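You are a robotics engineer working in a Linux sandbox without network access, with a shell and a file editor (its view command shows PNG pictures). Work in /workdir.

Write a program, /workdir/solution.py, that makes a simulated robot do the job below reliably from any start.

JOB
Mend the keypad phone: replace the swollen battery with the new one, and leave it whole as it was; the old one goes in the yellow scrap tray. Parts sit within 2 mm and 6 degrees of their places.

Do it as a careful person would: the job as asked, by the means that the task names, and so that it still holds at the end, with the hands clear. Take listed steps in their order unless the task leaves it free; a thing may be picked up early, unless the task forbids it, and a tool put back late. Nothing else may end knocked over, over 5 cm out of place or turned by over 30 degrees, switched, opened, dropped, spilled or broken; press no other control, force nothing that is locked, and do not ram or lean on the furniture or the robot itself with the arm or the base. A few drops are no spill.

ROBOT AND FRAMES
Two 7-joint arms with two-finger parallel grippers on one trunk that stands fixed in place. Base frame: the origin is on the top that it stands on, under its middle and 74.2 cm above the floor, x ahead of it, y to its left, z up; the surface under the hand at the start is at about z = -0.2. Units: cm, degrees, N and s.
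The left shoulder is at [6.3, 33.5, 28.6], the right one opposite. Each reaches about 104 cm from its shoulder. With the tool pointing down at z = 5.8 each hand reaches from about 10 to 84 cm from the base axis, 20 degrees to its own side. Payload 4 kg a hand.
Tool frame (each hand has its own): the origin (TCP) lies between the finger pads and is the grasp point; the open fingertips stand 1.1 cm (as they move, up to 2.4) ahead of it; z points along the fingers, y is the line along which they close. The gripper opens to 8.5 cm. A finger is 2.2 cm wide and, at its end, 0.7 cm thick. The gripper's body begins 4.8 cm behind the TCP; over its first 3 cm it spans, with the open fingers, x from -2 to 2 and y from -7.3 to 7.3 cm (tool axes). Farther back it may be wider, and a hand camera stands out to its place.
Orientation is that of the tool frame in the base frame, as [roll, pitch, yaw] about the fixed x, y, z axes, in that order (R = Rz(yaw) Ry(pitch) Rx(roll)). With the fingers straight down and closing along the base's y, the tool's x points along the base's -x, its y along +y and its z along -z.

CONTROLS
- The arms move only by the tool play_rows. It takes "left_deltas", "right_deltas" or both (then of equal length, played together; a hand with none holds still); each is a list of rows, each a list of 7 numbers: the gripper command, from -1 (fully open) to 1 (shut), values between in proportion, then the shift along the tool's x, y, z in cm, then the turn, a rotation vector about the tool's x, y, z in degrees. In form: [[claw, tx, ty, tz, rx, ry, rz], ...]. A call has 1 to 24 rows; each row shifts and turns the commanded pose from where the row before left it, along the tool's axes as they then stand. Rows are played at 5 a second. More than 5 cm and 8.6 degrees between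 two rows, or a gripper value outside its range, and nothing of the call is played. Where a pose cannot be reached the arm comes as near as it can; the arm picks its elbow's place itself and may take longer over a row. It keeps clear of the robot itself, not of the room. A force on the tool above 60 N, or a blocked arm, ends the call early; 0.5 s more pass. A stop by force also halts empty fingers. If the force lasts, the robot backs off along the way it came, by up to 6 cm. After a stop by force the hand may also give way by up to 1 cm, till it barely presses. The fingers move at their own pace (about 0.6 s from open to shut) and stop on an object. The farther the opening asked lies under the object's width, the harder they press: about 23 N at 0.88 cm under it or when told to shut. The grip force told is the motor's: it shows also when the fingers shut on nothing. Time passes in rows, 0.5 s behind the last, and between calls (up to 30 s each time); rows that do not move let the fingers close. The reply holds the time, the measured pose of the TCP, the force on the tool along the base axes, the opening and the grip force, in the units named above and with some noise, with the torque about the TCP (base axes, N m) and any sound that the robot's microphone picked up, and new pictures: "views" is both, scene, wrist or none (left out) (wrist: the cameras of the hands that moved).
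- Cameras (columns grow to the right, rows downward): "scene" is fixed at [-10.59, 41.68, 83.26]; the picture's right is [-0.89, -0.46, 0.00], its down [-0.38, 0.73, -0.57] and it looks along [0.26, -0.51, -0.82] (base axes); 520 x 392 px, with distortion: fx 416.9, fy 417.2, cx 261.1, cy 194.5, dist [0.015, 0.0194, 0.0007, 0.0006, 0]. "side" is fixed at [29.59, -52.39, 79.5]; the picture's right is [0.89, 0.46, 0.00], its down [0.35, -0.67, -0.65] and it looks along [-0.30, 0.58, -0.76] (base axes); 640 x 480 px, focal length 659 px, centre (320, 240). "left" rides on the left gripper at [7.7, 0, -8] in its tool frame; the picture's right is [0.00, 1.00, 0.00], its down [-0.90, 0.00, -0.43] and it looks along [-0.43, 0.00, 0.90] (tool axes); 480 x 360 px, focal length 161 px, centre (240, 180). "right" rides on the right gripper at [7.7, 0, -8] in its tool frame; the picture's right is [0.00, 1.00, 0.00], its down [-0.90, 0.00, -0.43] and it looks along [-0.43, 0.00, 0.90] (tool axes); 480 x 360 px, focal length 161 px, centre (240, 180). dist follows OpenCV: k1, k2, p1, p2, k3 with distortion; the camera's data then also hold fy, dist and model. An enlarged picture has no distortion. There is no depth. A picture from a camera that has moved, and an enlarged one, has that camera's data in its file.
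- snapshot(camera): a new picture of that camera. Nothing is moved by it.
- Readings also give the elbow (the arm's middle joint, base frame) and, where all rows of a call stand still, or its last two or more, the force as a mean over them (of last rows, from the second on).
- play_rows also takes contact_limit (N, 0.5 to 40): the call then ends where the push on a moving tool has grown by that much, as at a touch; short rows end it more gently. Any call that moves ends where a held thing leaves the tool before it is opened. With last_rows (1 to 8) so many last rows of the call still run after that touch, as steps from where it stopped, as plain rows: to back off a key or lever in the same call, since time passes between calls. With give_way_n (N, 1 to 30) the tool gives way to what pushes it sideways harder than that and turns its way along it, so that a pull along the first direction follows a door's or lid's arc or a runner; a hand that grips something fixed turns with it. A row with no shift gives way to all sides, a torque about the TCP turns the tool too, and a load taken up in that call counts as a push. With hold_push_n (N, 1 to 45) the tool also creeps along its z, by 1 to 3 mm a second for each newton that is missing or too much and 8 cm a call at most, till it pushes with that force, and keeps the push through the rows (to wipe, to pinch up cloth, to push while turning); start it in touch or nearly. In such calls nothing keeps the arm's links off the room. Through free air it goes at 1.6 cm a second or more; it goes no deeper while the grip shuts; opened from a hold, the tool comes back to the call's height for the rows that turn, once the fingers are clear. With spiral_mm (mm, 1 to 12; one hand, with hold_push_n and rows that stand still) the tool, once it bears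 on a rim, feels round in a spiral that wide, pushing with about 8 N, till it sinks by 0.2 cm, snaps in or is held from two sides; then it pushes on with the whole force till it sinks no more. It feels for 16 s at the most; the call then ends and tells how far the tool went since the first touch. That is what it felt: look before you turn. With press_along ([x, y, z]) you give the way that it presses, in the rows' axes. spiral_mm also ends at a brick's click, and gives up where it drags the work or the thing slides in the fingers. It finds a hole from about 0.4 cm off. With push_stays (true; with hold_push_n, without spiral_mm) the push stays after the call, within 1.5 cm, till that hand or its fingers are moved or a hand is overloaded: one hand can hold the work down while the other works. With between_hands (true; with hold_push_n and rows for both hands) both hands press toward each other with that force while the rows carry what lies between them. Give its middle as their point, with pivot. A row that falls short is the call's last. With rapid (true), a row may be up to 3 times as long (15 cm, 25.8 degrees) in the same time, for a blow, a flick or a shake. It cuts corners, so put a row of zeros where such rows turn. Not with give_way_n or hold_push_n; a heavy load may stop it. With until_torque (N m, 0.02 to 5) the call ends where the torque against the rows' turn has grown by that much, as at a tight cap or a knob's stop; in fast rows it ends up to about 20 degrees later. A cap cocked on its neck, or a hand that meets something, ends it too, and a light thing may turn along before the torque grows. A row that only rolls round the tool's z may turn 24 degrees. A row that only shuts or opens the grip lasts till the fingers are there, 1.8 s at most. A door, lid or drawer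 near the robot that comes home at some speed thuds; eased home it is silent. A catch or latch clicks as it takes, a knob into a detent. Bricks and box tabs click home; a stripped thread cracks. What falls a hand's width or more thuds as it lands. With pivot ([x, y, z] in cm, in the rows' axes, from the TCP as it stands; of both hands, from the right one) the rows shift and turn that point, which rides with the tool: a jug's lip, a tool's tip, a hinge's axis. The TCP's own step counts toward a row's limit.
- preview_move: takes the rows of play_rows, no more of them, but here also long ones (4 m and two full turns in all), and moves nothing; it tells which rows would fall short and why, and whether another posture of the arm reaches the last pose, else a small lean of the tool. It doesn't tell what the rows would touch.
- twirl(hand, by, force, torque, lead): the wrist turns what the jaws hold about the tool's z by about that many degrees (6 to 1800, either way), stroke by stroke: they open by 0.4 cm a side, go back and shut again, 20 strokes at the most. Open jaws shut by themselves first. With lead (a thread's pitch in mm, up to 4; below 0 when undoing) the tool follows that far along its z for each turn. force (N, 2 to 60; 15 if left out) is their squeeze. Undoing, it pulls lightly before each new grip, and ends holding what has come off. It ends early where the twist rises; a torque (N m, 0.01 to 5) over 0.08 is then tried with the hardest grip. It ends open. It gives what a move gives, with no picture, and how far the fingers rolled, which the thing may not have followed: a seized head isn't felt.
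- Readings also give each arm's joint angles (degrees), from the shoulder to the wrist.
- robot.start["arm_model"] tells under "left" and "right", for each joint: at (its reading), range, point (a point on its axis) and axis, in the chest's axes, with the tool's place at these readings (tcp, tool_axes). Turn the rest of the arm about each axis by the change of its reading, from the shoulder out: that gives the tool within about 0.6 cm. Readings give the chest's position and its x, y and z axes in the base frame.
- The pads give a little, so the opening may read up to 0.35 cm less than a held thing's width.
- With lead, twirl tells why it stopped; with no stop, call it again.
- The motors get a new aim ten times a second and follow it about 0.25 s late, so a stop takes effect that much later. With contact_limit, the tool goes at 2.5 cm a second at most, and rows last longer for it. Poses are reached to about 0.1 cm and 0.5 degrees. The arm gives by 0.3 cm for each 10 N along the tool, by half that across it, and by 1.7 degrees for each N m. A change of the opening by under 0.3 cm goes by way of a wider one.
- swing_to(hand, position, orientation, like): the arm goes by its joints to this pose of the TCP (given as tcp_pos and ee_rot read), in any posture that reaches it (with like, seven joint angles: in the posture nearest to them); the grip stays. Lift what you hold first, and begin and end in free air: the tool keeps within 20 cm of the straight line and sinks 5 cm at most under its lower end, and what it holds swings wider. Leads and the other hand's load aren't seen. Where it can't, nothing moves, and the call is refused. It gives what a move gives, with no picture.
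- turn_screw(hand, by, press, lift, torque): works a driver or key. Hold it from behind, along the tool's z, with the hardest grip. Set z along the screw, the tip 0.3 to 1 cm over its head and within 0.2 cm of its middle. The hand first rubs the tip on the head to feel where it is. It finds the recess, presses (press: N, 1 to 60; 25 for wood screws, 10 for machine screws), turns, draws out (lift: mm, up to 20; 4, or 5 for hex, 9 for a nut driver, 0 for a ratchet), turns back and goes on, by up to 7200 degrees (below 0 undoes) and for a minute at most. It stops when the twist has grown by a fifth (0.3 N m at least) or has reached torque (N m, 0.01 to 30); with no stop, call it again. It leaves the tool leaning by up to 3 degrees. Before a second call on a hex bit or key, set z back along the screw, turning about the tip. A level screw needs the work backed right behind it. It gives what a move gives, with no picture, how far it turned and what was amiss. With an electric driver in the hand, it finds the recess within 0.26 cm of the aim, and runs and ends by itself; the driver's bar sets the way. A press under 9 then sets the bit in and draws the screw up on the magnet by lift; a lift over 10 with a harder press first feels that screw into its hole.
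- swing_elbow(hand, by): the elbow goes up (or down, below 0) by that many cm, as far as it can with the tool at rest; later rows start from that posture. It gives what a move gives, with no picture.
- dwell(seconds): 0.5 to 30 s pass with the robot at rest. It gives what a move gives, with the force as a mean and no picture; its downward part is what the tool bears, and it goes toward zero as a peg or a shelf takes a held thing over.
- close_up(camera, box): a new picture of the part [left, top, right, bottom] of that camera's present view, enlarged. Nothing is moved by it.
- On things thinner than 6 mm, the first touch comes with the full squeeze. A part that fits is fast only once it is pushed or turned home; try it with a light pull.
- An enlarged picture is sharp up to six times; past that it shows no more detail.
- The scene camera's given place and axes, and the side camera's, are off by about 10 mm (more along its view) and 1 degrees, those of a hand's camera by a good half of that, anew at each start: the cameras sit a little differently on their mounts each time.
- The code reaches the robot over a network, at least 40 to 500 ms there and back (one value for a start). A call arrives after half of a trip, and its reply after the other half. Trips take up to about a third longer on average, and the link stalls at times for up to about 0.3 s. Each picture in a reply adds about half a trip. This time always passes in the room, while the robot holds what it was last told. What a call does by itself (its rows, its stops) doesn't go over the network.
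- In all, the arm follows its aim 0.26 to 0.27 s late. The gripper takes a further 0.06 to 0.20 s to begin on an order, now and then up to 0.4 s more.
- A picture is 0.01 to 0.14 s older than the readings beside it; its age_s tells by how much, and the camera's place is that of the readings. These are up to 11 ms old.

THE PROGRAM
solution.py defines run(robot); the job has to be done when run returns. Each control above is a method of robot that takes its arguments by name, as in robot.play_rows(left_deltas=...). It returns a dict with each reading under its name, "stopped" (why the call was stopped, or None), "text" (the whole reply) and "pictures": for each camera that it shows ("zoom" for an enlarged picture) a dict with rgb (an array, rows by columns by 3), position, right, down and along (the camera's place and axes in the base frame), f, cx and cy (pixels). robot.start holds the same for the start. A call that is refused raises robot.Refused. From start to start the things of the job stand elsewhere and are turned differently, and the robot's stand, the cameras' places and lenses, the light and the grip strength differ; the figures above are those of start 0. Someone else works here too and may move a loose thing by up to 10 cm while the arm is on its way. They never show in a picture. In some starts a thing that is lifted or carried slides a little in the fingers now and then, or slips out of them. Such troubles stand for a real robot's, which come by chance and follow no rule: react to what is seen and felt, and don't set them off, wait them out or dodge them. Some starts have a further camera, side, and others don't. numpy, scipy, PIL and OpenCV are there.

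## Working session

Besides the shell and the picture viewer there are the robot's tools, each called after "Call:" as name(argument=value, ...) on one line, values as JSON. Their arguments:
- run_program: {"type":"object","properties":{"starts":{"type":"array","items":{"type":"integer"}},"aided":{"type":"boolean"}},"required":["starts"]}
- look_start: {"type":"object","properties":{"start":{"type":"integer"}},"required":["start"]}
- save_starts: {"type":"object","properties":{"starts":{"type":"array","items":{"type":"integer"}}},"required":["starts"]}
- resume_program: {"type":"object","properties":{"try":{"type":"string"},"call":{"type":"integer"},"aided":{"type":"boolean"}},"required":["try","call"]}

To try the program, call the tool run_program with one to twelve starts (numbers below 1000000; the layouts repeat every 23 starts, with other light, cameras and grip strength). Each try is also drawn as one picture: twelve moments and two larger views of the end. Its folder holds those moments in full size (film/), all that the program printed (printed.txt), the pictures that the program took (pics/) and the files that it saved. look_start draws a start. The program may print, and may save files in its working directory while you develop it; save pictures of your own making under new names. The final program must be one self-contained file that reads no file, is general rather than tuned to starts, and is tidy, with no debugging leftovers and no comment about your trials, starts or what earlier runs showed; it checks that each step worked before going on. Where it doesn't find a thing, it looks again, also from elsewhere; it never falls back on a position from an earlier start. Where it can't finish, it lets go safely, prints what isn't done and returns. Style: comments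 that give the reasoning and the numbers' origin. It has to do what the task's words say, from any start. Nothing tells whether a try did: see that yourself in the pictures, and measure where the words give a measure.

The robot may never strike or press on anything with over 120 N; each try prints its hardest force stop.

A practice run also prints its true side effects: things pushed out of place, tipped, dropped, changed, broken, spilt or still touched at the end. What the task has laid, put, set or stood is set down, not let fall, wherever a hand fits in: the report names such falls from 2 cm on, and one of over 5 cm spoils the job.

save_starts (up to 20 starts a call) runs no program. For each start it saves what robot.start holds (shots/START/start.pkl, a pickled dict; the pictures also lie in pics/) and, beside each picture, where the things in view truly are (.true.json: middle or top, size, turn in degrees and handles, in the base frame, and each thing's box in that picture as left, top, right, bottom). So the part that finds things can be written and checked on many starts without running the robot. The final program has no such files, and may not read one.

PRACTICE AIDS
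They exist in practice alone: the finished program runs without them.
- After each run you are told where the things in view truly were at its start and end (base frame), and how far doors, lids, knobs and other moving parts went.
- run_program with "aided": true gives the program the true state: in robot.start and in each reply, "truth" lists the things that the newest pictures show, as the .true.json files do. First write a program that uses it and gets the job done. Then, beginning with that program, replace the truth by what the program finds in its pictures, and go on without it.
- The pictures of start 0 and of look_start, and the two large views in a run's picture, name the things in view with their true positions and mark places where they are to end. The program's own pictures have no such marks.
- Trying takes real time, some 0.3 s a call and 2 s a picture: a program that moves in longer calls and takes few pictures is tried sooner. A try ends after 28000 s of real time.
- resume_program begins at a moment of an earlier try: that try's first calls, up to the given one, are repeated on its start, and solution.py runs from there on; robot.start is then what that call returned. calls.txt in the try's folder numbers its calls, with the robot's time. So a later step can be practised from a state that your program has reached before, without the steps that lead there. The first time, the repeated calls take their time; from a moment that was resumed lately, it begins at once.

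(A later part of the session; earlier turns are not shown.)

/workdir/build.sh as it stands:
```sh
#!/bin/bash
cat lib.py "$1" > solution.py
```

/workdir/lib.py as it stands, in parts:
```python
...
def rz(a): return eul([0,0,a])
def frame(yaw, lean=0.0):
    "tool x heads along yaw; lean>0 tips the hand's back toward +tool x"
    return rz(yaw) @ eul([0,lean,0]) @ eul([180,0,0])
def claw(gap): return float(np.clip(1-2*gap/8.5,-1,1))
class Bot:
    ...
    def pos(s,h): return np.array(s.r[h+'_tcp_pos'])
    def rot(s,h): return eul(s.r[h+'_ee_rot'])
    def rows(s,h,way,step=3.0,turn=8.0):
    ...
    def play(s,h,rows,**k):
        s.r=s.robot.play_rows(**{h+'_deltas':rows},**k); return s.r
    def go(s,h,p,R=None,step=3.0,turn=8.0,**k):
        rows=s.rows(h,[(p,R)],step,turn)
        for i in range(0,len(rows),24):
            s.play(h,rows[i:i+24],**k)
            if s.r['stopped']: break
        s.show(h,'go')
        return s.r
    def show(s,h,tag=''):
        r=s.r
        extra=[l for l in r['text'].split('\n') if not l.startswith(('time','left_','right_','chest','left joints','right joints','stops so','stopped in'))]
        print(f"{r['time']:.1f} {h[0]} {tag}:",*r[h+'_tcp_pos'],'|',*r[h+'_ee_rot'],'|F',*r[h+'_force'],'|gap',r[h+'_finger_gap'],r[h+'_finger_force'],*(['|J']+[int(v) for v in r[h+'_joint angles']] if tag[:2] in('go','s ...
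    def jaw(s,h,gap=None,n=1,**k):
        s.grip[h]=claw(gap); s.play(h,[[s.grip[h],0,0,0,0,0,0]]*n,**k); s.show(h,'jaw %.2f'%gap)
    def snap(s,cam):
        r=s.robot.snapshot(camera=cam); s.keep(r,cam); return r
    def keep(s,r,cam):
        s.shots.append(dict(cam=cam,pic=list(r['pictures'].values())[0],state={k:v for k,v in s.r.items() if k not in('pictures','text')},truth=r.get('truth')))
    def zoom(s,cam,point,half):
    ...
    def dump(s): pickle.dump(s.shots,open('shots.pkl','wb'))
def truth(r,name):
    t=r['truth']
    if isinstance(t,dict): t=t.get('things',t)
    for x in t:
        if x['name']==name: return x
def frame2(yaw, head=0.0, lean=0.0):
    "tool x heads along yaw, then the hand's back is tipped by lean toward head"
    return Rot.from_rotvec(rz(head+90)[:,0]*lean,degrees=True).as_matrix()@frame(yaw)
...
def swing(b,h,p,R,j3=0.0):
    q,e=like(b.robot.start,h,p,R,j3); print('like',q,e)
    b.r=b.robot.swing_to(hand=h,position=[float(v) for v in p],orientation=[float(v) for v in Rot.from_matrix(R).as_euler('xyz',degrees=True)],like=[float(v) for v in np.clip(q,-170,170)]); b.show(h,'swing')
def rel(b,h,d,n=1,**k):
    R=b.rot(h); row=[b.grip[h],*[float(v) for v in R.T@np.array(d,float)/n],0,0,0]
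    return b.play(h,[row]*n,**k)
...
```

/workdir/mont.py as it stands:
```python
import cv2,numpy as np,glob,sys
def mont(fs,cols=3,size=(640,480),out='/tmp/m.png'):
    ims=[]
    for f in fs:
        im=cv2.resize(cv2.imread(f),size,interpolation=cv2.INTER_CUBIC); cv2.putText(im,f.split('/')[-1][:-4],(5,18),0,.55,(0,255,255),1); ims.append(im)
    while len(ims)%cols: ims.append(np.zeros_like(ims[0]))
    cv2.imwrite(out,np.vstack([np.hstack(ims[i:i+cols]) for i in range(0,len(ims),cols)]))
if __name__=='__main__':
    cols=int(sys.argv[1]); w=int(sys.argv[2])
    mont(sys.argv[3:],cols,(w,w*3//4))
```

View /tmp/m.png

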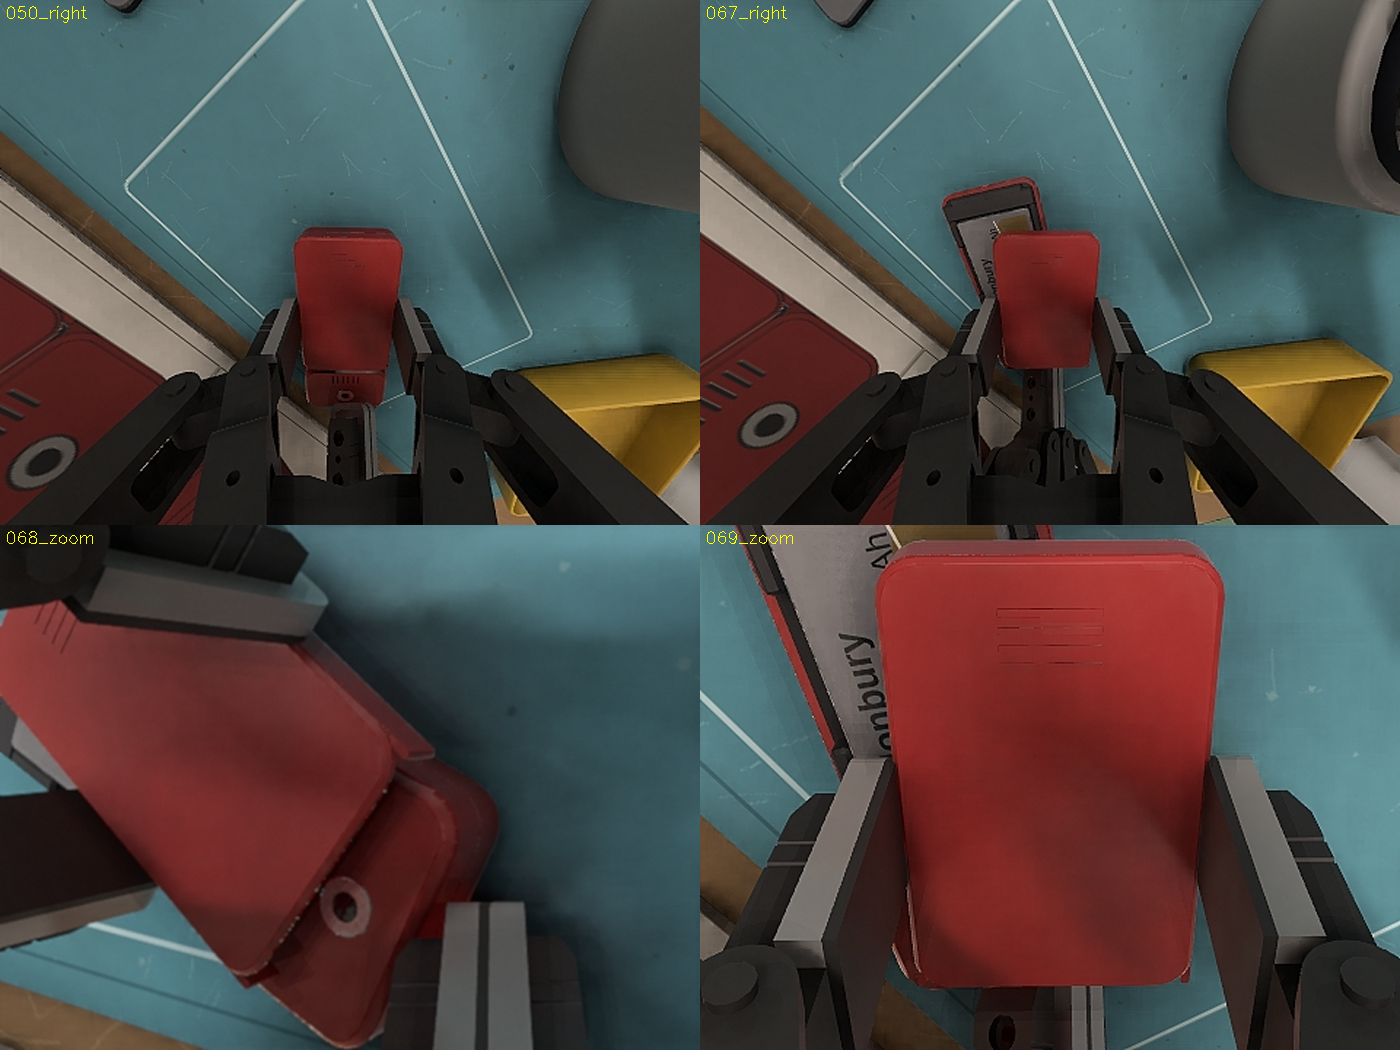

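```bash
cd /workdir; tail -n 4 runs/007_start3/calls.txt; cat > e4.py <<'E'
def run(robot):
    b=Bot(robot); b.grip['left']=1.0; b.grip['right']=claw(3.6)
    c=np.array([17.2,-0.2,0]); yaw=-113
    ax=rz(yaw)[:,0]; Z=np.array([0,0,1.])
    R=frame(yaw)
    b.go('left',b.pos('left')+[1,2,4]); b.go('left',[24,16,18])
    b.go('right',b.pos('right')+[0,0,1.5])
    b.go('right',[18,9,6]); 
    b.go('right',[18,9,3.5]);
    b.go('right',[18,9,1.5],step=.1,contact_limit=3)
    b.jaw('right',5.6); b.go('right',[18,9,6]); b.jaw('right',8.5)
    b.go('right',c-ax*3+Z*4,R)
    b.zoom('right',c+ax*1.5+Z,5.5); 
    b.zoom('right',c+ax*3.5+Z,2.8); b.zoom('right',c-ax*1+Z,2.8)
    b.go('right',c+ax*2+Z*4,frame2(yaw,yaw,15))
    b.zoom('right',c+ax*1.5+Z,4.5)
    b.go('right',c+Z*8,R)
    b.go('right',c+Z*5+[1,0,0],frame2(yaw-60,0,0))
    b.zoom('right',c+ax*1.5+Z,4.5)
    b.go('right',c+Z*4+[0,0,0],frame2(yaw-40,yaw-40,10))
    r=b.zoom('right',c+ax*1.5+Z,4.5); print(r['truth'])
    b.dump()
E
./build.sh e4.py
```

```text
54 76.4 s play_rows
55 76.5 s snapshot
56 76.6 s close_up
57 76.7 s close_up
```

Call:
resume_program(try="runs/007_start3", call=54, aided=true)

```text
start 3: the program ran to its end; ended at 95 s after 20 calls; force stops 0; side effects: none; picture: runs/008_start3/film.png
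truly, at the start (base frame, cm): red keypad phone middle [17.3, 2.4, 0.9], turned -125.0 degrees; new battery middle [12.5, -17.0, 1.5], turned -90.0 degrees; battery cover middle [16.4, 1.1, 1.3], turned -125.0 degrees; scrap top [9.6, 18.7, 0.4], turned -116.0 degrees; leaflet middle [34.1, 0.0, 13.1], turned -90.0 degrees; enamel mug middle [37.0, -31.0, 3.8], turned -125.0 degrees; yellow scrap tray middle [9.6, 18.7, 1.5], turned -116.0 degrees; sticky notes middle [35.0, 48.0, 0.3], turned -73.0 degrees
truly, at the end (base frame, cm): red keypad phone middle [17.0, -0.3, 0.9], turned -115.0 degrees; new battery middle [12.5, -17.0, 1.5], turned -90.0 degrees; battery cover middle [17.5, 8.5, 1.2], turned -128.0 degrees; swollen battery middle [16.3, -1.6, 1.2], turned -115.0 degrees; scrap top [9.6, 18.7, 0.4], turned -116.0 degrees; leaflet middle [34.1, 0.0, 13.1], turned -90.0 degrees; yellow scrap tray middle [9.6, 18.7, 1.5], turned -116.0 degrees; enamel mug middle [37.0, -31.0, 3.8], turned -125.0 degrees; sticky notes middle [35.0, 48.0, 0.3], turned -73.0 degrees
1.0 -0.4 |gap 4.64 39.3 |J 60 31 -17 121 19 29 142 
81.7 r go: 18.14 9.3 6.15 | -179.8 0.0 -124.9 |F 0.7 0.0 -0.7 |gap 4.64 39.9 |J 61 38 -18 105 19 38 143 
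82.5 r go: 18.0 9.0 3.73 | -179.6 -0.2 -125.0 |F 0.6 -0.5 6.3 |gap 4.64 40.4 |J 62 41 -16 107 19 35 143 
83.7 r go: 17.91 8.91 3.6 | -179.8 0.0 -125.0 |F -1.4 -1.0 0.7 |gap 4.64 39.4 |J 62 41 -16 107 19 34 143 stopped in row 3 (right hand): the force on the tool changed by as much as was asked; the commanded pose now lies on the row's line, as far along as t
85.2 r jaw 5.60: 17.92 8.93 3.6 | -179.8 0.0 -125.0 |F -1.0 0.8 -0.6 |gap 5.59 0.1 
85.9 r go: 17.83 8.84 6.14 | -179.9 0.1 -125.0 |F 0.1 0.5 0.2 |gap 5.59 0.0 |J 61 38 -18 107 18 37 143 
87.1 r jaw 8.50: 17.83 8.85 6.13 | -179.8 0.1 -125.0 |F -0.2 0.3 0.3 |gap 8.51 0.1 
88.3 r go: 18.36 2.72 3.92 | 179.8 0.1 -113.0 |F 0.0 -0.5 -0.4 |gap 8.51 0.1 |J 55 37 -20 118 25 28 151 
90.0 r go: 16.51 -2.13 4.06 | 179.8 14.9 -113.1 |F -1.0 -0.6 0.2 |gap 8.51 0.0 |J 81 29 12 143 34 -9 140 
91.6 r go: 17.27 -0.33 7.77 | -179.8 0.1 -113.0 |F 0.5 -0.2 -0.1 |gap 8.51 0.1 |J 48 31 -31 122 29 33 146 
93.8 r go: 18.02 -0.13 5.18 | -179.8 -0.1 -173.0 |F -0.7 0.3 0.0 |gap 8.51 0.2 |J 59 32 -13 123 16 26 101 
95.3 r go: 17.25 -0.1 3.92 | 179.8 10.2 -153.0 |F 0.4 0.1 0.0 |gap 8.51 0.1 |J 79 31 2 131 32 11 98 
[{'name': 'red keypad phone', 'centre': [17.0, -0.3, 0.9], 'size': [10.8, 4.6, 1.7], 'yaw': -115.0, 'tilt': 0, 'foot_top_z': [0.0, 1.7]}, {'name': 'new battery', 'centre': [12.5, -17.0, 1.5], 'size': [5.3, 3.4, 0.6], 'yaw': -90.0, 'tilt': 0, 'foot_top_z': [1.2, 1.8]}, {'name': 'battery cover', 'centre': [17.5, 8.5, 1.2], 'size': [7.6, 4.6, 0.8], 'yaw': -128.0, 'tilt': 22, 'foot_top_z': [0.0, 2.5]}, {'name': 'swollen battery', 'centre': [16.3, -1.6, 1.2], 'size': [5.3, 3.4, 0.6], 'yaw': -115.0, 'tilt': 0, 'foot_top_z': [0.9, 1.6]}, {'name': 'scrap', 'top': [9.6, 18.7, 0.4], 'size': [11.9, 9.4], 'yaw': -116.0}, {'name': 'leaflet', 'centre':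 [34.1, 0.0, 13.1], 'size': [42.0, 19.3, 26.5], 'yaw': -90.0, 'tilt': 0, 'foot_top_z': [-0.2, 26.3]}, {'name': 'yellow scrap tray', 'centre': [9.6, 18.7, 1.5], 'size': [12.5, 10.0, 3.0], 'yaw': -116.0, 'tilt': 0, 'foot_top_z': [0.0, 3.0]}, {'name': 'enamel mug', 'centre': [37.0, -31.0, 3.8], 'size': [11.8, 8.6, 8.0], 'yaw': -125.0, 'tilt': 0, 'foot_top_z': [-0.2, 7.8], 'handles': [[33.7, -35.7, 4.9]]}, {'name': 'sticky notes', 'centre': [35.0, 48.0, 0.3], 'size': [7.6, 7.6, 1.0], 'yaw': -73.0, 'tilt': 0, 'foot_top_z': [-0.2, 0.8]}]
```

```bash
cd /workdir; d=$(ls -d runs/* | tail -1); echo $d;  python3 mont.py 3 660 $(ls $d/pics/*.png | tail -n 6)
```

```text
runs/008_start3
```

View /tmp/m.png

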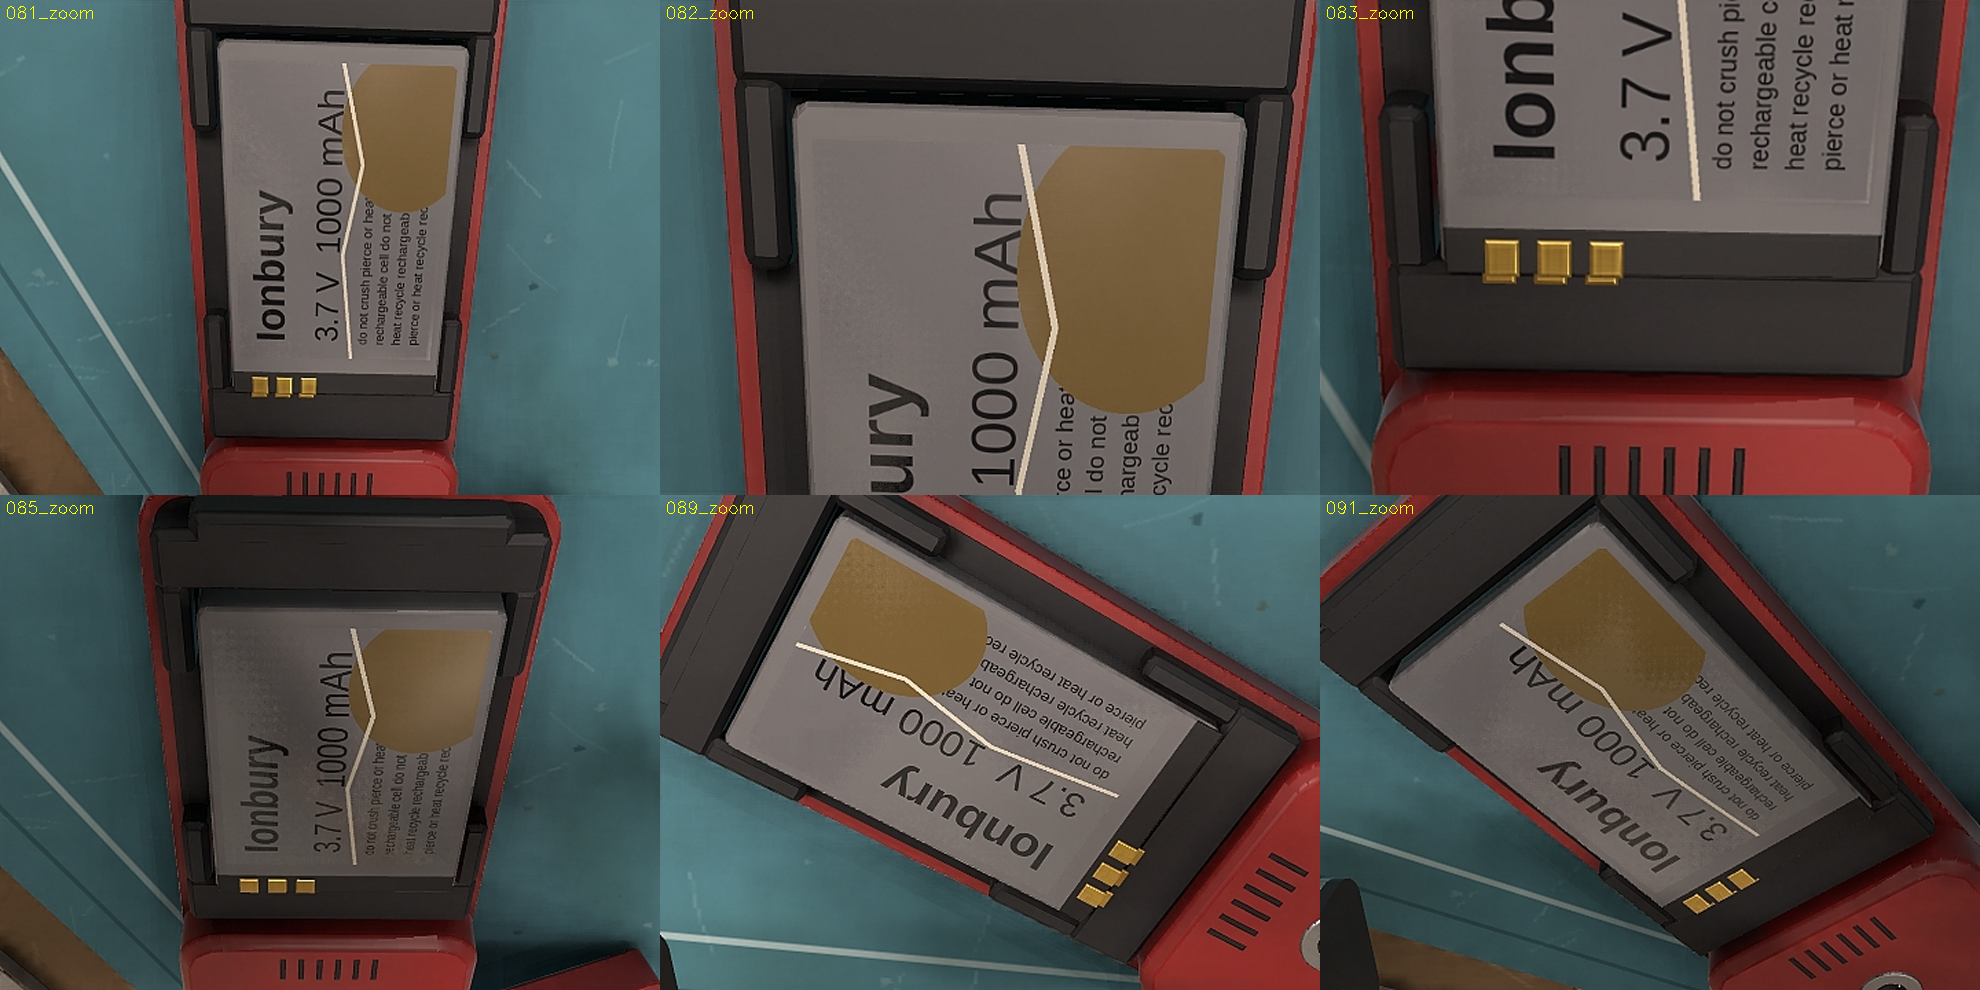

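```bash
cd /workdir; tail -n 1 runs/008_start3/calls.txt; cat > e5.py <<'E'
def run(robot):
    b=Bot(robot); 
    c=np.array([17.0,-0.3,0]); yaw=-115
    ax=rz(yaw)[:,0]; Z=np.array([0,0,1.])
    R=frame(yaw)
    b.go('right',c+ax*1.45+Z*6,R); b.jaw('right',4.6)
    p0=b.pos('right'); cmd=np.zeros(3)
    def mv(d,n=1,extra=0):
        nonlocal cmd
        Rr=b.rot('right'); row=[b.grip['right'],*[float(v) for v in Rr.T@np.array(d,float)/n],0,0,0]
        b.play('right',[row]*n+[[row[0],0,0,0,0,0,0]]*extra); cmd=cmd+d
        print(d,n,extra,'err',np.round(b.pos('right')-p0-cmd,2),b.r['right_ee_rot'])
    for i in range(3): mv([0,0,0],3)
    for i in range(4): mv([.05,0,0])
    for i in range(4): mv([-.05,0,0])
    for i in range(3): mv([0,.05,0])
    for i in range(3): mv([0,-.05,0])
    for i in range(4): mv([0,0,-.3])
    mv([0,0,0],10)
    mv([0,0,2],2); mv([0,0,0],5); mv([0,0,-2],10); mv([0,0,2],10,5);mv([0,0,-2],1,5)
E
./build.sh e5.py
```

```text
74 95.3 s close_up
```

Call:
resume_program(try="runs/008_start3", call=73, aided=true)

```text
start 3: the program ran to its end; ended at 128 s after 29 calls; force stops 0; side effects: none; picture: runs/009_start3/film.png
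truly, at the start (base frame, cm): red keypad phone middle [17.3, 2.4, 0.9], turned -125.0 degrees; new battery middle [12.5, -17.0, 1.5], turned -90.0 degrees; battery cover middle [16.4, 1.1, 1.3], turned -125.0 degrees; scrap top [9.6, 18.7, 0.4], turned -116.0 degrees; leaflet middle [34.1, 0.0, 13.1], turned -90.0 degrees; enamel mug middle [37.0, -31.0, 3.8], turned -125.0 degrees; yellow scrap tray middle [9.6, 18.7, 1.5], turned -116.0 degrees; sticky notes middle [35.0, 48.0, 0.3], turned -73.0 degrees
truly, at the end (base frame, cm): red keypad phone middle [16.9, -0.2, 0.9], turned -115.0 degrees; new battery middle [12.5, -17.0, 1.5], turned -90.0 degrees; battery cover middle [17.5, 8.7, 1.2], turned -127.0 degrees; swollen battery middle [16.3, -1.6, 1.2], turned -115.0 degrees; scrap top [9.6, 18.7, 0.4], turned -116.0 degrees; leaflet middle [34.1, 0.0, 13.1], turned -90.0 degrees; yellow scrap tray middle [9.6, 18.7, 1.5], turned -116.0 degrees; enamel mug middle [37.0, -31.0, 3.8], turned -125.0 degrees; sticky notes middle [35.0, 48.0, 0.3], turned -73.0 degrees
95.8 r go: 16.31 -1.73 6.01 | -179.9 -0.2 -114.9 |F -0.1 -0.1 -0.7 |gap 8.54 0.1 |J 49 32 -29 126 32 29 140 
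97.0 r jaw 4.60: 16.3 -1.72 6.0 | -179.9 -0.2 -114.9 |F -0.7 -0.1 -0.5 |gap 4.6 0.0 
[0, 0, 0] 3 0 err [0. 0. 0.] [-179.9, -0.2, -114.9]
[0, 0, 0] 3 0 err [0. 0. 0.] [-179.9, -0.2, -114.9]
[0, 0, 0] 3 0 err [0. 0. 0.] [-179.9, -0.2, -114.9]
[0.05, 0, 0] 1 0 err [-0.05  0.    0.  ] [-179.9, -0.2, -114.9]
[0.05, 0, 0] 1 0 err [-0.05 -0.06  0.01] [-179.9, -0.2, -114.9]
[0.05, 0, 0] 1 0 err [-0.    0.02 -0.11] [-179.9, -0.2, -114.9]
[0.05, 0, 0] 1 0 err [ 0.12  0.01 -0.07] [-179.9, -0.2, -114.9]
[-0.05, 0, 0] 1 0 err [0.13 0.   0.02] [-179.9, -0.2, -114.9]
[-0.05, 0, 0] 1 0 err [0.06 0.01 0.03] [-179.9, -0.2, -114.9]
[-0.05, 0, 0] 1 0 err [ 0.05 -0.08  0.03] [-179.9, -0.1, -114.9]
[-0.05, 0, 0] 1 0 err [ 0.02 -0.01  0.03] [-179.9, -0.2, -114.9]
[0, 0.05, 0] 1 0 err [ 0.03 -0.04 -0.03] [-179.9, -0.2, -114.9]
[0, 0.05, 0] 1 0 err [ 0.13 -0.01  0.  ] [-179.9, -0.2, -114.9]
[0, 0.05, 0] 1 0 err [ 0.12 -0.07 -0.01] [-179.9, -0.2, -114.9]
[0, -0.05, 0] 1 0 err [ 0.12 -0.01 -0.01] [-179.9, -0.2, -114.9]
[0, -0.05, 0] 1 0 err [0.12 0.01 0.  ] [-179.9, -0.1, -114.9]
[0, -0.05, 0] 1 0 err [ 0.06 -0.    0.  ] [-179.9, -0.1, -114.9]
[0, 0, -0.3] 1 0 err [ 0.13  0.01 -0.01] [-179.9, -0.2, -114.9]
[0, 0, -0.3] 1 0 err [ 0.08 -0.05 -0.05] [-179.9, -0.2, -114.9]
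[0, 0, -0.3] 1 0 err [ 0.13 -0.   -0.04] [-179.9, -0.2, -114.9]
[0, 0, -0.3] 1 0 err [-0. -0. -0.] [-179.9, -0.2, -114.9]
[0, 0, 0] 10 0 err [ 0.01  0.01 -0.  ] [-179.9, -0.2, -114.9]
[0, 0, 2] 2 0 err [0.12 0.09 0.09] [-179.9, -0.1, -114.9]
[0, 0, 0] 5 0 err [0.1  0.11 0.06] [-179.9, -0.2, -114.9]
[0, 0, -2] 10 0 err [ 0.11 -0.07 -0.08] [-179.9, -0.2, -114.9]
[0, 0, 2] 10 5 err [ 0.09 -0.1  -0.03] [-179.9, -0.2, -114.9]
[0, 0, -2] 1 5 err [ 0.1  -0.27 -0.11] [-179.9, -0.1, -114.9]
```

```bash
cd /workdir; cat >> lib.py <<'E'
Z=np.array([0,0,1.])
def tip(gap): return float(np.interp(gap,[0,2,3.4,4.57,5.58,7,8.5],[2.4,2.41,2.33,2.17,1.97,1.6,1.1]))
def fine(b,h,p,R=None,tol=.05,tries=8):
    for i in range(tries):
        e=np.array(p)-b.pos(h)
        if np.abs(e).max()<tol: break
        b.play(h,b.rows(h,[(b.pos(h)+e*(1 if np.abs(e).max()>.3 else .7),R)]))
    b.show(h,'fine%d'%i)
def tp(b,name,cam='right'):
    r=b.robot.snapshot(camera=cam); b.keep(r,cam); t=truth(r,name); c=np.array(t['centre']); c[2]=0
    print('  T',[(t['name'][:9],*t['centre'],t['yaw'],t['tilt']) for t in r['truth'] if 'batter' in t['name'] or 'phone' in t['name']])
    return c,t['yaw'],rz(t['yaw'])[:,0]
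E
cat > e6.py <<'E'
def run(robot):
    b=Bot(robot)
    c,yaw,ax=tp(b,'red keypad phone','scene')
    R=frame(yaw)
    b.go('right',[24,-10,30]); 
    swing(b,'right',[19,-3,15],R)
    b.jaw('right',5.6)
    b.go('right',c+ax*1.6+Z*5,R); fine(b,'right',c+ax*1.6+Z*3.25,R)
    b.jaw('right',4.0,2)
    rel(b,'right',[0,0,1],3); b.show('right','lift'); tp(b,'red keypad phone')
    rel(b,'right',[0,0,-1],3); b.show('right','down')
    b.jaw('right',5.6); c,yaw,ax=tp(b,'red keypad phone')
    b.jaw('left',0)
    L=frame2(yaw+270,yaw+180,30)
    corner=np.array([0,.7,2.4]); 
    if (L@corner)[2]>(L@(corner*[1,-1,1]))[2]: corner=corner*[1,-1,1]
    hold=c-ax*3.5+Z*1.7-L@corner
    b.go('left',[27,19,28])
    swing(b,'left',hold+Z*8-ax*5,L)
    b.go('left',hold+Z*.6,L); fine(b,'left',hold+Z*.4,L,.1)
    b.go('left',hold-Z*.6,L,step=.1,contact_limit=3)
    rel(b,'left',[0,0,-.1]); b.show('left','press')
    fine(b,'right',c+ax*1.6+Z*3.25,R)
    b.jaw('right',4.0,2); tp(b,'red keypad phone'); b.snap('left')
    for i in range(10):
        rel(b,'right',[0,0,.05]); b.show('right','pull %s'%b.r['left_force'])
    b.go('right',c+ax*1.6+Z*4.8,R); tp(b,'red keypad phone')
    b.dump()
E
./build.sh e6.py
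```

```text
(no output)
```

Call:
run_program(starts=[3], aided=true)

```text
start 3: the program ran to its end; ended at 59 s after 52 calls; force stops 0; side effects: kp door is still touched; picture: runs/010_start3/film.png
truly, at the start (base frame, cm): red keypad phone middle [17.3, 2.4, 0.9], turned -125.0 degrees; new battery middle [12.5, -17.0, 1.5], turned -90.0 degrees; battery cover middle [16.4, 1.1, 1.3], turned -125.0 degrees; scrap top [9.6, 18.7, 0.4], turned -116.0 degrees; leaflet middle [34.1, 0.0, 13.1], turned -90.0 degrees; enamel mug middle [37.0, -31.0, 3.8], turned -125.0 degrees; yellow scrap tray middle [9.6, 18.7, 1.5], turned -116.0 degrees; sticky notes middle [35.0, 48.0, 0.3], turned -73.0 degrees
truly, at the end (base frame, cm): red keypad phone middle [17.3, 2.4, 1.8], turned -125.0 degrees; new battery middle [12.5, -17.0, 1.5], turned -90.0 degrees; battery cover middle [16.4, 1.1, 2.3], turned -125.0 degrees; scrap top [9.6, 18.7, 0.4], turned -116.0 degrees; leaflet middle [34.1, 0.0, 13.1], turned -90.0 degrees; yellow scrap tray middle [9.6, 18.7, 1.5], turned -116.0 degrees; enamel mug middle [37.0, -31.0, 3.8], turned -125.0 degrees; sticky notes middle [35.0, 48.0, 0.3], turned -73.0 degrees
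.0, 0)]
19.9 l jaw 0.00: 32.61 18.74 29.42 | -180.0 0.0 180.0 |F 0.6 0.8 1.3 |gap 0.0 35.0 
21.1 l go: 27.09 19.09 28.11 | -180.0 0.1 180.0 |F -0.2 0.2 0.4 |gap 0.0 34.8 |J 19 -5 -12 116 -1 68 148 
like [  21.936   21.049   -0.     135.944  -47.749   41.153 -125.349] 0.0015025957485920126
35.5 l swing: 22.47 9.92 12.18 | -150.2 0.3 145.0 |F -0.1 0.1 0.1 |gap 0.0 34.0 |J 23 20 1 136 -48 41 -124 
36.9 l go: 20.01 6.27 5.07 | -148.1 -0.2 145.4 |F 7.6 10.1 6.2 |gap 0.0 35.3 |J 18 37 -15 139 -74 23 -102 
40.1 l fine4: 19.73 5.85 4.57 | -150.1 -0.1 144.9 |F 13.5 17.3 8.0 |gap 0.0 34.4 
41.5 l go: 19.65 5.74 4.46 | -149.4 -0.1 145.0 |F -0.9 -0.2 -0.9 |gap 0.0 34.7 |J 19 38 -16 139 -77 20 -101 stopped in row 4 (left hand): the force on the tool changed by as much as was asked (hand on the other arm); the commanded pose now lies on the row's 
42.2 l press: 19.69 5.78 4.36 | -149.8 0.0 144.9 |F 1.9 1.4 0.5 |gap 0.0 34.9 
48.6 r fine7: 16.39 1.16 3.32 | 179.9 -0.1 -125.5 |F -12.0 -27.2 -6.4 |gap 5.58 0.1 
49.8 r jaw 4.00: 16.37 1.16 3.34 | 179.8 -0.1 -125.4 |F -12.1 -27.6 -0.4 |gap 4.59 33.3 
  T [('red keypa', 17.3, 2.5, 0.9, -125.0, 0), ('new batte', 12.5, -17.0, 1.5, -90.0, 0), ('battery c', 16.4, 1.2, 1.3, -125.0, 0)]
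50.8 r pull [13.5, 27.5, 6.9]: 16.37 1.16 3.34 | 179.7 -0.1 -125.4 |F -11.9 -26.5 -0.9 |gap 4.59 33.1 
51.5 r pull [12.5, 27.6, 6.2]: 16.37 1.16 3.34 | 179.7 -0.1 -125.4 |F -12.0 -27.8 -1.2 |gap 4.59 33.5 
52.3 r pull [12.0, 29.6, 6.7]: 16.34 1.19 3.32 | 179.8 0.0 -125.3 |F -11.9 -27.6 -1.0 |gap 4.59 32.9 
53.1 r pull [11.5, 27.2, 6.6]: 16.33 1.18 3.32 | 179.9 0.1 -125.5 |F -11.3 -26.9 -1.7 |gap 4.59 33.7 
53.9 r pull [11.9, 26.9, 6.9]: 16.33 1.19 3.34 | 179.9 0.1 -125.5 |F -11.4 -28.1 -1.2 |gap 4.59 33.1 
54.7 r pull [11.3, 28.0, 7.5]: 16.36 1.24 3.35 | 179.9 0.1 -125.5 |F -11.1 -28.8 -1.7 |gap 4.59 33.2 
55.5 r pull [13.1, 28.7, 8.6]: 16.38 1.17 3.42 | 179.9 -0.1 -125.3 |F -12.4 -28.1 -3.1 |gap 4.59 33.3 
56.2 r pull [10.6, 27.6, 8.7]: 16.33 1.17 3.43 | 179.9 -0.1 -125.5 |F -11.0 -27.0 -3.6 |gap 4.59 32.8 
57.0 r pull [13.2, 26.4, 9.0]: 16.35 1.12 3.45 | 179.9 -0.2 -125.4 |F -12.3 -27.0 -3.9 |gap 4.59 33.8 
57.8 r pull [12.1, 27.9, 10.6]: 16.31 1.11 3.52 | 180.0 -0.4 -125.4 |F -12.1 -27.9 -5.2 |gap 4.59 32.7 
58.6 r go: 16.34 1.09 4.27 | -179.8 -1.0 -124.7 |F -14.3 -27.4 -17.5 |gap 4.59 33.2 |J 67 33 -7 121 9 26 153 
  T [('red keypa', 17.3, 2.4, 1.8, -125.0, 1), ('new batte', 12.5, -17.0, 1.5, -90.0, 0), ('battery c', 16.4, 1.1, 2.3, -125.0, 1)]
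```

```bash
cd /workdir; d=$(ls -d runs/* | tail -1); echo $d; head -n 24 $d/printed.txt | cut -c1-190; tail -n 2 $d/calls.txt;  python3 mont.py 3 500 $(ls $d/pics/*.png | tail -n 3)
```

```text
runs/010_start3
  T [('red keypa', 17.3, 2.4, 0.9, -125.0, 0), ('new batte', 12.5, -17.0, 1.5, -90.0, 0), ('battery c', 16.4, 1.1, 1.3, -125.0, 0)]
1.8 r go: 23.85 -9.77 29.94 | -180.0 0.2 180.0 |F -0.2 0.0 -0.3 |gap 8.54 0.1 |J 22 0 -29 108 0 71 128 
like [ 66.326  15.736   0.    121.651   0.002  42.619 168.675] 3.590554804670107e-05
4.5 r swing: 18.99 -2.96 14.96 | -179.9 -0.1 -125.1 |F 0.1 -0.1 0.2 |gap 8.54 0.1 |J 63 16 -4 121 1 42 166 
5.7 r jaw 5.60: 19.0 -2.96 14.96 | -179.9 -0.1 -125.1 |F -0.2 0.7 0.0 |gap 5.66 0.1 
7.0 r go: 16.28 0.84 4.96 | 179.9 0.0 -125.0 |F -0.3 -0.1 -0.5 |gap 5.63 0.1 |J 68 31 -5 123 6 25 155 
13.3 r fine7: 16.33 1.1 3.26 | 179.8 0.1 -125.1 |F -0.5 0.0 -0.5 |gap 5.6 0.2 
14.5 r jaw 4.00: 16.33 1.11 3.29 | 179.9 0.1 -125.1 |F -0.1 -0.1 0.0 |gap 4.6 37.5 
15.7 r lift: 16.41 1.18 4.34 | 179.8 0.1 -125.1 |F -0.4 -0.4 -0.4 |gap 4.6 37.4 
  T [('red keypa', 17.4, 2.5, 1.9, -125.0, 0), ('new batte', 12.5, -17.0, 1.5, -90.0, 0), ('battery c', 16.4, 1.2, 2.4, -125.0, 0)]
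16.9 r down: 16.35 1.2 3.29 | 179.9 0.1 -125.1 |F -1.2 0.6 1.9 |gap 4.6 37.7 
18.4 r jaw 5.60: 16.36 1.19 3.18 | 179.9 0.1 -125.1 |F 0.3 0.2 -0.3 |gap 5.58 0.0 
  T [('red keypa', 17.3, 2.5, 0.9, -125.0, 0), ('new batte', 12.5, -17.0, 1.5, -90.0, 0), ('battery c', 16.4, 1.2, 1.3, -125.0, 0)]
19.9 l jaw 0.00: 32.61 18.74 29.42 | -180.0 0.0 180.0 |F 0.6 0.8 1.3 |gap 0.0 35.0 
21.1 l go: 27.09 19.09 28.11 | -180.0 0.1 180.0 |F -0.2 0.2 0.4 |gap 0.0 34.8 |J 19 -5 -12 116 -1 68 148 
like [  21.936   21.049   -0.     135.944  -47.749   41.153 -125.349] 0.0015025957485920126
35.5 l swing: 22.47 9.92 12.18 | -150.2 0.3 145.0 |F -0.1 0.1 0.1 |gap 0.0 34.0 |J 23 20 1 136 -48 41 -124 
36.9 l go: 20.01 6.27 5.07 | -148.1 -0.2 145.4 |F 7.6 10.1 6.2 |gap 0.0 35.3 |J 18 37 -15 139 -74 23 -102 
40.1 l fine4: 19.73 5.85 4.57 | -150.1 -0.1 144.9 |F 13.5 17.3 8.0 |gap 0.0 34.4 
41.5 l go: 19.65 5.74 4.46 | -149.4 -0.1 145.0 |F -0.9 -0.2 -0.9 |gap 0.0 34.7 |J 19 38 -16 139 -77 20 -101 stopped in row 4 (left hand): the force on the tool changed by as much as was aske
42.2 l press: 19.69 5.78 4.36 | -149.8 0.0 144.9 |F 1.9 1.4 0.5 |gap 0.0 34.9 
48.6 r fine7: 16.39 1.16 3.32 | 179.9 -0.1 -125.5 |F -12.0 -27.2 -6.4 |gap 5.58 0.1 
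49.8 r jaw 4.00: 16.37 1.16 3.34 | 179.8 -0.1 -125.4 |F -12.1 -27.6 -0.4 |gap 4.59 33.3 
  T [('red keypa', 17.3, 2.5, 0.9, -125.0, 0), ('new batte', 12.5, -17.0, 1.5, -90.0, 0), ('battery c', 16.4, 1.2, 1.3, -125.0, 0)]
51 58.6 s play_rows
52 58.7 s snapshot
```

View /tmp/m.png

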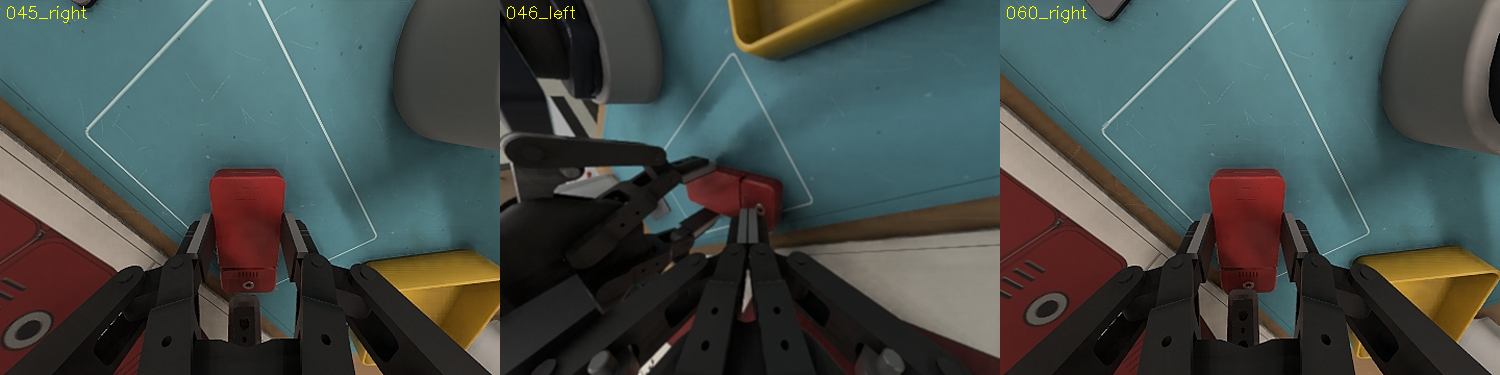

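```bash
cd /workdir; cat > e7.py <<'E'
def run(robot):
    b=Bot(robot)
    c,yaw,ax=tp(b,'red keypad phone','scene')
    R=frame(yaw)
    b.go('right',[27,-14,30]); 
    swing(b,'right',[19,-5,15],R,-20)
    b.jaw('right',5.6)
    b.go('right',c+ax*1.8+Z*5,R); fine(b,'right',c+ax*1.8+Z*3.25,R,.1)
    b.jaw('left',1.8)
    L=frame(yaw+180,25)
    corner=np.array([1.1,0,2.4]); 
    hold=c-ax*4.0+Z*1.7-L@corner
    b.go('left',[27,14,28])
    swing(b,'left',hold+Z*8-ax*4,L)
    b.go('left',hold+Z*.6,L); fine(b,'left',hold+Z*.4,L,.1)
    b.go('left',hold-Z*.6,L,step=.1,contact_limit=3)
    rel(b,'left',[0,0,-.1]); b.show('left','press')
    b.jaw('right',4.0,2); tp(b,'red keypad phone'); b.snap('left'); b.snap('scene'); b.snap('side')
    for i in range(8):
        rel(b,'right',[0,0,.06]); b.show('right','pull %s'%b.r['left_force'])
    b.go('right',c+ax*1.8+Z*4.8,R); tp(b,'red keypad phone')
    b.dump()
E
./build.sh e7.py
```

```text
(no output)
```

Call:
run_program(starts=[2], aided=true)

```text
start 2: the program ran to its end; ended at 44 s after 30 calls; force stops 0; side effects: kp body is still touched; kp door is still touched; picture: runs/011_start2/film.png
truly, at the start (base frame, cm): red keypad phone middle [17.2, -2.8, 0.9], turned -110.0 degrees; new battery middle [12.5, -17.0, 1.5], turned -90.0 degrees; battery cover middle [16.7, -4.3, 1.3], turned -110.0 degrees; scrap top [13.3, 14.0, 0.4], turned -120.0 degrees; leaflet middle [34.1, 0.0, 13.1], turned -90.0 degrees; enamel mug middle [37.0, -31.0, 3.8], turned -125.0 degrees; yellow scrap tray middle [13.3, 14.0, 1.5], turned -120.0 degrees
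truly, at the end (base frame, cm): red keypad phone middle [17.2, -3.0, 2.2], turned -111.0 degrees; new battery middle [12.5, -17.0, 1.5], turned -90.0 degrees; battery cover middle [16.7, -4.5, 2.7], turned -111.0 degrees; scrap top [13.3, 14.0, 0.4], turned -120.0 degrees; leaflet middle [34.1, 0.0, 13.1], turned -90.0 degrees; yellow scrap tray middle [13.3, 14.0, 1.5], turned -120.0 degrees; enamel mug middle [37.0, -31.0, 3.8], turned -125.0 degrees
 | -179.7 0.1 -110.0 |F 0.1 0.3 0.7 |gap 8.5 0.0 |J 45 15 -24 124 9 42 174 
8.6 r jaw 5.60: 19.0 -5.03 14.99 | -180.0 -0.3 -110.0 |F -0.2 1.2 -0.2 |gap 5.6 0.0 
10.2 r go: 16.56 -4.48 5.1 | 179.9 0.2 -110.0 |F -0.4 -0.1 0.1 |gap 5.6 0.0 |J 53 30 -20 131 28 22 151 
11.1 r fine1: 16.58 -4.42 3.25 | 179.9 0.2 -110.0 |F -0.4 0.2 0.5 |gap 5.6 0.0 
12.4 l jaw 1.80: 37.07 6.35 26.91 | 180.0 0.0 180.0 |F -0.4 0.0 -0.7 |gap 1.83 0.0 
14.1 l go: 27.06 14.07 28.01 | -179.9 0.1 180.0 |F -0.1 0.7 -0.3 |gap 1.83 0.1 |J 30 -1 -10 112 0 68 138 
like [ 40.648  15.84   -0.    139.994 -59.267  27.39  -56.384] 0.0010427212459346118
24.8 l swing: 19.94 4.7 12.32 | 179.8 24.9 69.7 |F -0.3 1.1 -0.1 |gap 1.83 0.0 |J 41 15 1 140 -59 27 -56 
26.5 l go: 18.69 0.95 5.24 | -179.9 25.7 70.1 |F 0.5 2.8 7.9 |gap 1.83 0.0 |J 44 32 -5 141 -105 20 -14 
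29.3 l fine3: 18.61 1.01 4.82 | 179.9 25.2 70.0 |F 2.6 4.0 16.1 |gap 1.83 0.1 
30.6 l go: 18.57 0.99 4.68 | 179.8 24.6 69.9 |F -0.3 0.6 1.3 |gap 1.83 0.0 |J 46 32 -4 141 -108 20 -12 stopped in row 3 (left hand): the force on the tool changed by as much as was asked (hand on the other arm); the commanded pose now lies on the row's 
31.5 l press: 18.41 1.06 4.7 | 179.9 24.0 70.0 |F 1.1 0.1 2.3 |gap 1.83 0.1 
33.8 r jaw 4.00: 16.46 -5.11 2.46 | -179.7 -1.6 -109.8 |F -2.6 -0.5 0.6 |gap 4.6 19.2 
  T [('red keypa', 17.3, -2.8, 0.9, -110.0, 0), ('new batte', 12.5, -17.0, 1.5, -90.0, 0), ('battery c', 16.8, -4.3, 1.4, -110.0, 0)]
35.9 r pull [0.9, 0.6, 5.0]: 16.48 -5.06 2.47 | -179.8 -1.5 -109.8 |F -2.0 0.2 0.5 |gap 4.6 19.7 
36.8 r pull [2.1, 0.4, 5.2]: 16.42 -5.1 2.49 | -179.8 -1.6 -109.8 |F -1.7 -0.3 0.7 |gap 4.6 19.6 
37.8 r pull [1.3, 0.2, 5.9]: 16.4 -5.17 2.57 | -179.8 -1.8 -109.8 |F -1.2 -0.8 -1.5 |gap 4.6 19.5 
38.7 r pull [1.4, 0.7, 5.9]: 16.44 -5.06 2.57 | -179.8 -1.6 -109.8 |F -1.3 -1.2 -0.3 |gap 4.6 20.1 
39.6 r pull [2.4, 1.3, 5.8]: 16.47 -5.06 2.61 | -179.8 -1.7 -109.8 |F -1.5 -0.8 -1.7 |gap 4.6 19.0 
40.5 r pull [1.2, 1.1, 7.9]: 16.43 -5.1 2.65 | -179.8 -1.8 -109.8 |F -3.2 -0.8 -9.6 |gap 4.6 19.8 
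41.4 r pull [1.8, 0.9, 9.0]: 16.44 -5.1 2.72 | -179.8 -1.9 -109.8 |F -0.7 -1.4 -11.5 |gap 4.6 18.8 
42.3 r pull [1.5, 1.4, 9.9]: 16.45 -5.07 2.73 | -179.8 -1.8 -109.8 |F -2.2 -2.0 -10.5 |gap 4.6 19.2 
43.2 r go: 16.41 -5.22 3.81 | -179.7 -3.0 -110.4 |F -1.6 -5.2 -34.6 |gap 4.6 19.1 |J 54 33 -20 130 29 23 150 
  T [('red keypa', 17.2, -3.0, 2.2, -110.0, 1), ('new batte', 12.5, -17.0, 1.5, -90.0, 0), ('battery c', 16.7, -4.5, 2.7, -110.0, 1)]
```

```bash
cd /workdir; d=$(ls -d runs/* | tail -1); echo $d; head -n 14 $d/printed.txt | cut -c1-190; tail -n 2 $d/calls.txt;  python3 mont.py 3 560 $(ls $d/pics/*.png | tail -n 4 | head -n 3)
```

```text
runs/011_start2
  T [('red keypa', 17.2, -2.8, 0.9, -110.0, 0), ('new batte', 12.5, -17.0, 1.5, -90.0, 0), ('battery c', 16.7, -4.3, 1.3, -110.0, 0)]
2.2 r go: 26.96 -14.12 29.94 | -179.8 0.2 179.9 |F 0.4 0.4 0.5 |gap 8.5 0.0 |J 135 -23 69 111 22 77 107 
like [ 48.22   15.068 -20.    124.09    7.635  41.969 176.713] 0.0015616906762546793
7.3 r swing: 18.99 -5.03 15.0 | -179.7 0.1 -110.0 |F 0.1 0.3 0.7 |gap 8.5 0.0 |J 45 15 -24 124 9 42 174 
8.6 r jaw 5.60: 19.0 -5.03 14.99 | -180.0 -0.3 -110.0 |F -0.2 1.2 -0.2 |gap 5.6 0.0 
10.2 r go: 16.56 -4.48 5.1 | 179.9 0.2 -110.0 |F -0.4 -0.1 0.1 |gap 5.6 0.0 |J 53 30 -20 131 28 22 151 
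11.1 r fine1: 16.58 -4.42 3.25 | 179.9 0.2 -110.0 |F -0.4 0.2 0.5 |gap 5.6 0.0 
12.4 l jaw 1.80: 37.07 6.35 26.91 | 180.0 0.0 180.0 |F -0.4 0.0 -0.7 |gap 1.83 0.0 
14.1 l go: 27.06 14.07 28.01 | -179.9 0.1 180.0 |F -0.1 0.7 -0.3 |gap 1.83 0.1 |J 30 -1 -10 112 0 68 138 
like [ 40.648  15.84   -0.    139.994 -59.267  27.39  -56.384] 0.0010427212459346118
24.8 l swing: 19.94 4.7 12.32 | 179.8 24.9 69.7 |F -0.3 1.1 -0.1 |gap 1.83 0.0 |J 41 15 1 140 -59 27 -56 
26.5 l go: 18.69 0.95 5.24 | -179.9 25.7 70.1 |F 0.5 2.8 7.9 |gap 1.83 0.0 |J 44 32 -5 141 -105 20 -14 
29.3 l fine3: 18.61 1.01 4.82 | 179.9 25.2 70.0 |F 2.6 4.0 16.1 |gap 1.83 0.1 
30.6 l go: 18.57 0.99 4.68 | 179.8 24.6 69.9 |F -0.3 0.6 1.3 |gap 1.83 0.0 |J 46 32 -4 141 -108 20 -12 stopped in row 3 (left hand): the force on the tool changed by as much as was asked (ha
29 43.2 s play_rows
30 43.5 s snapshot
```

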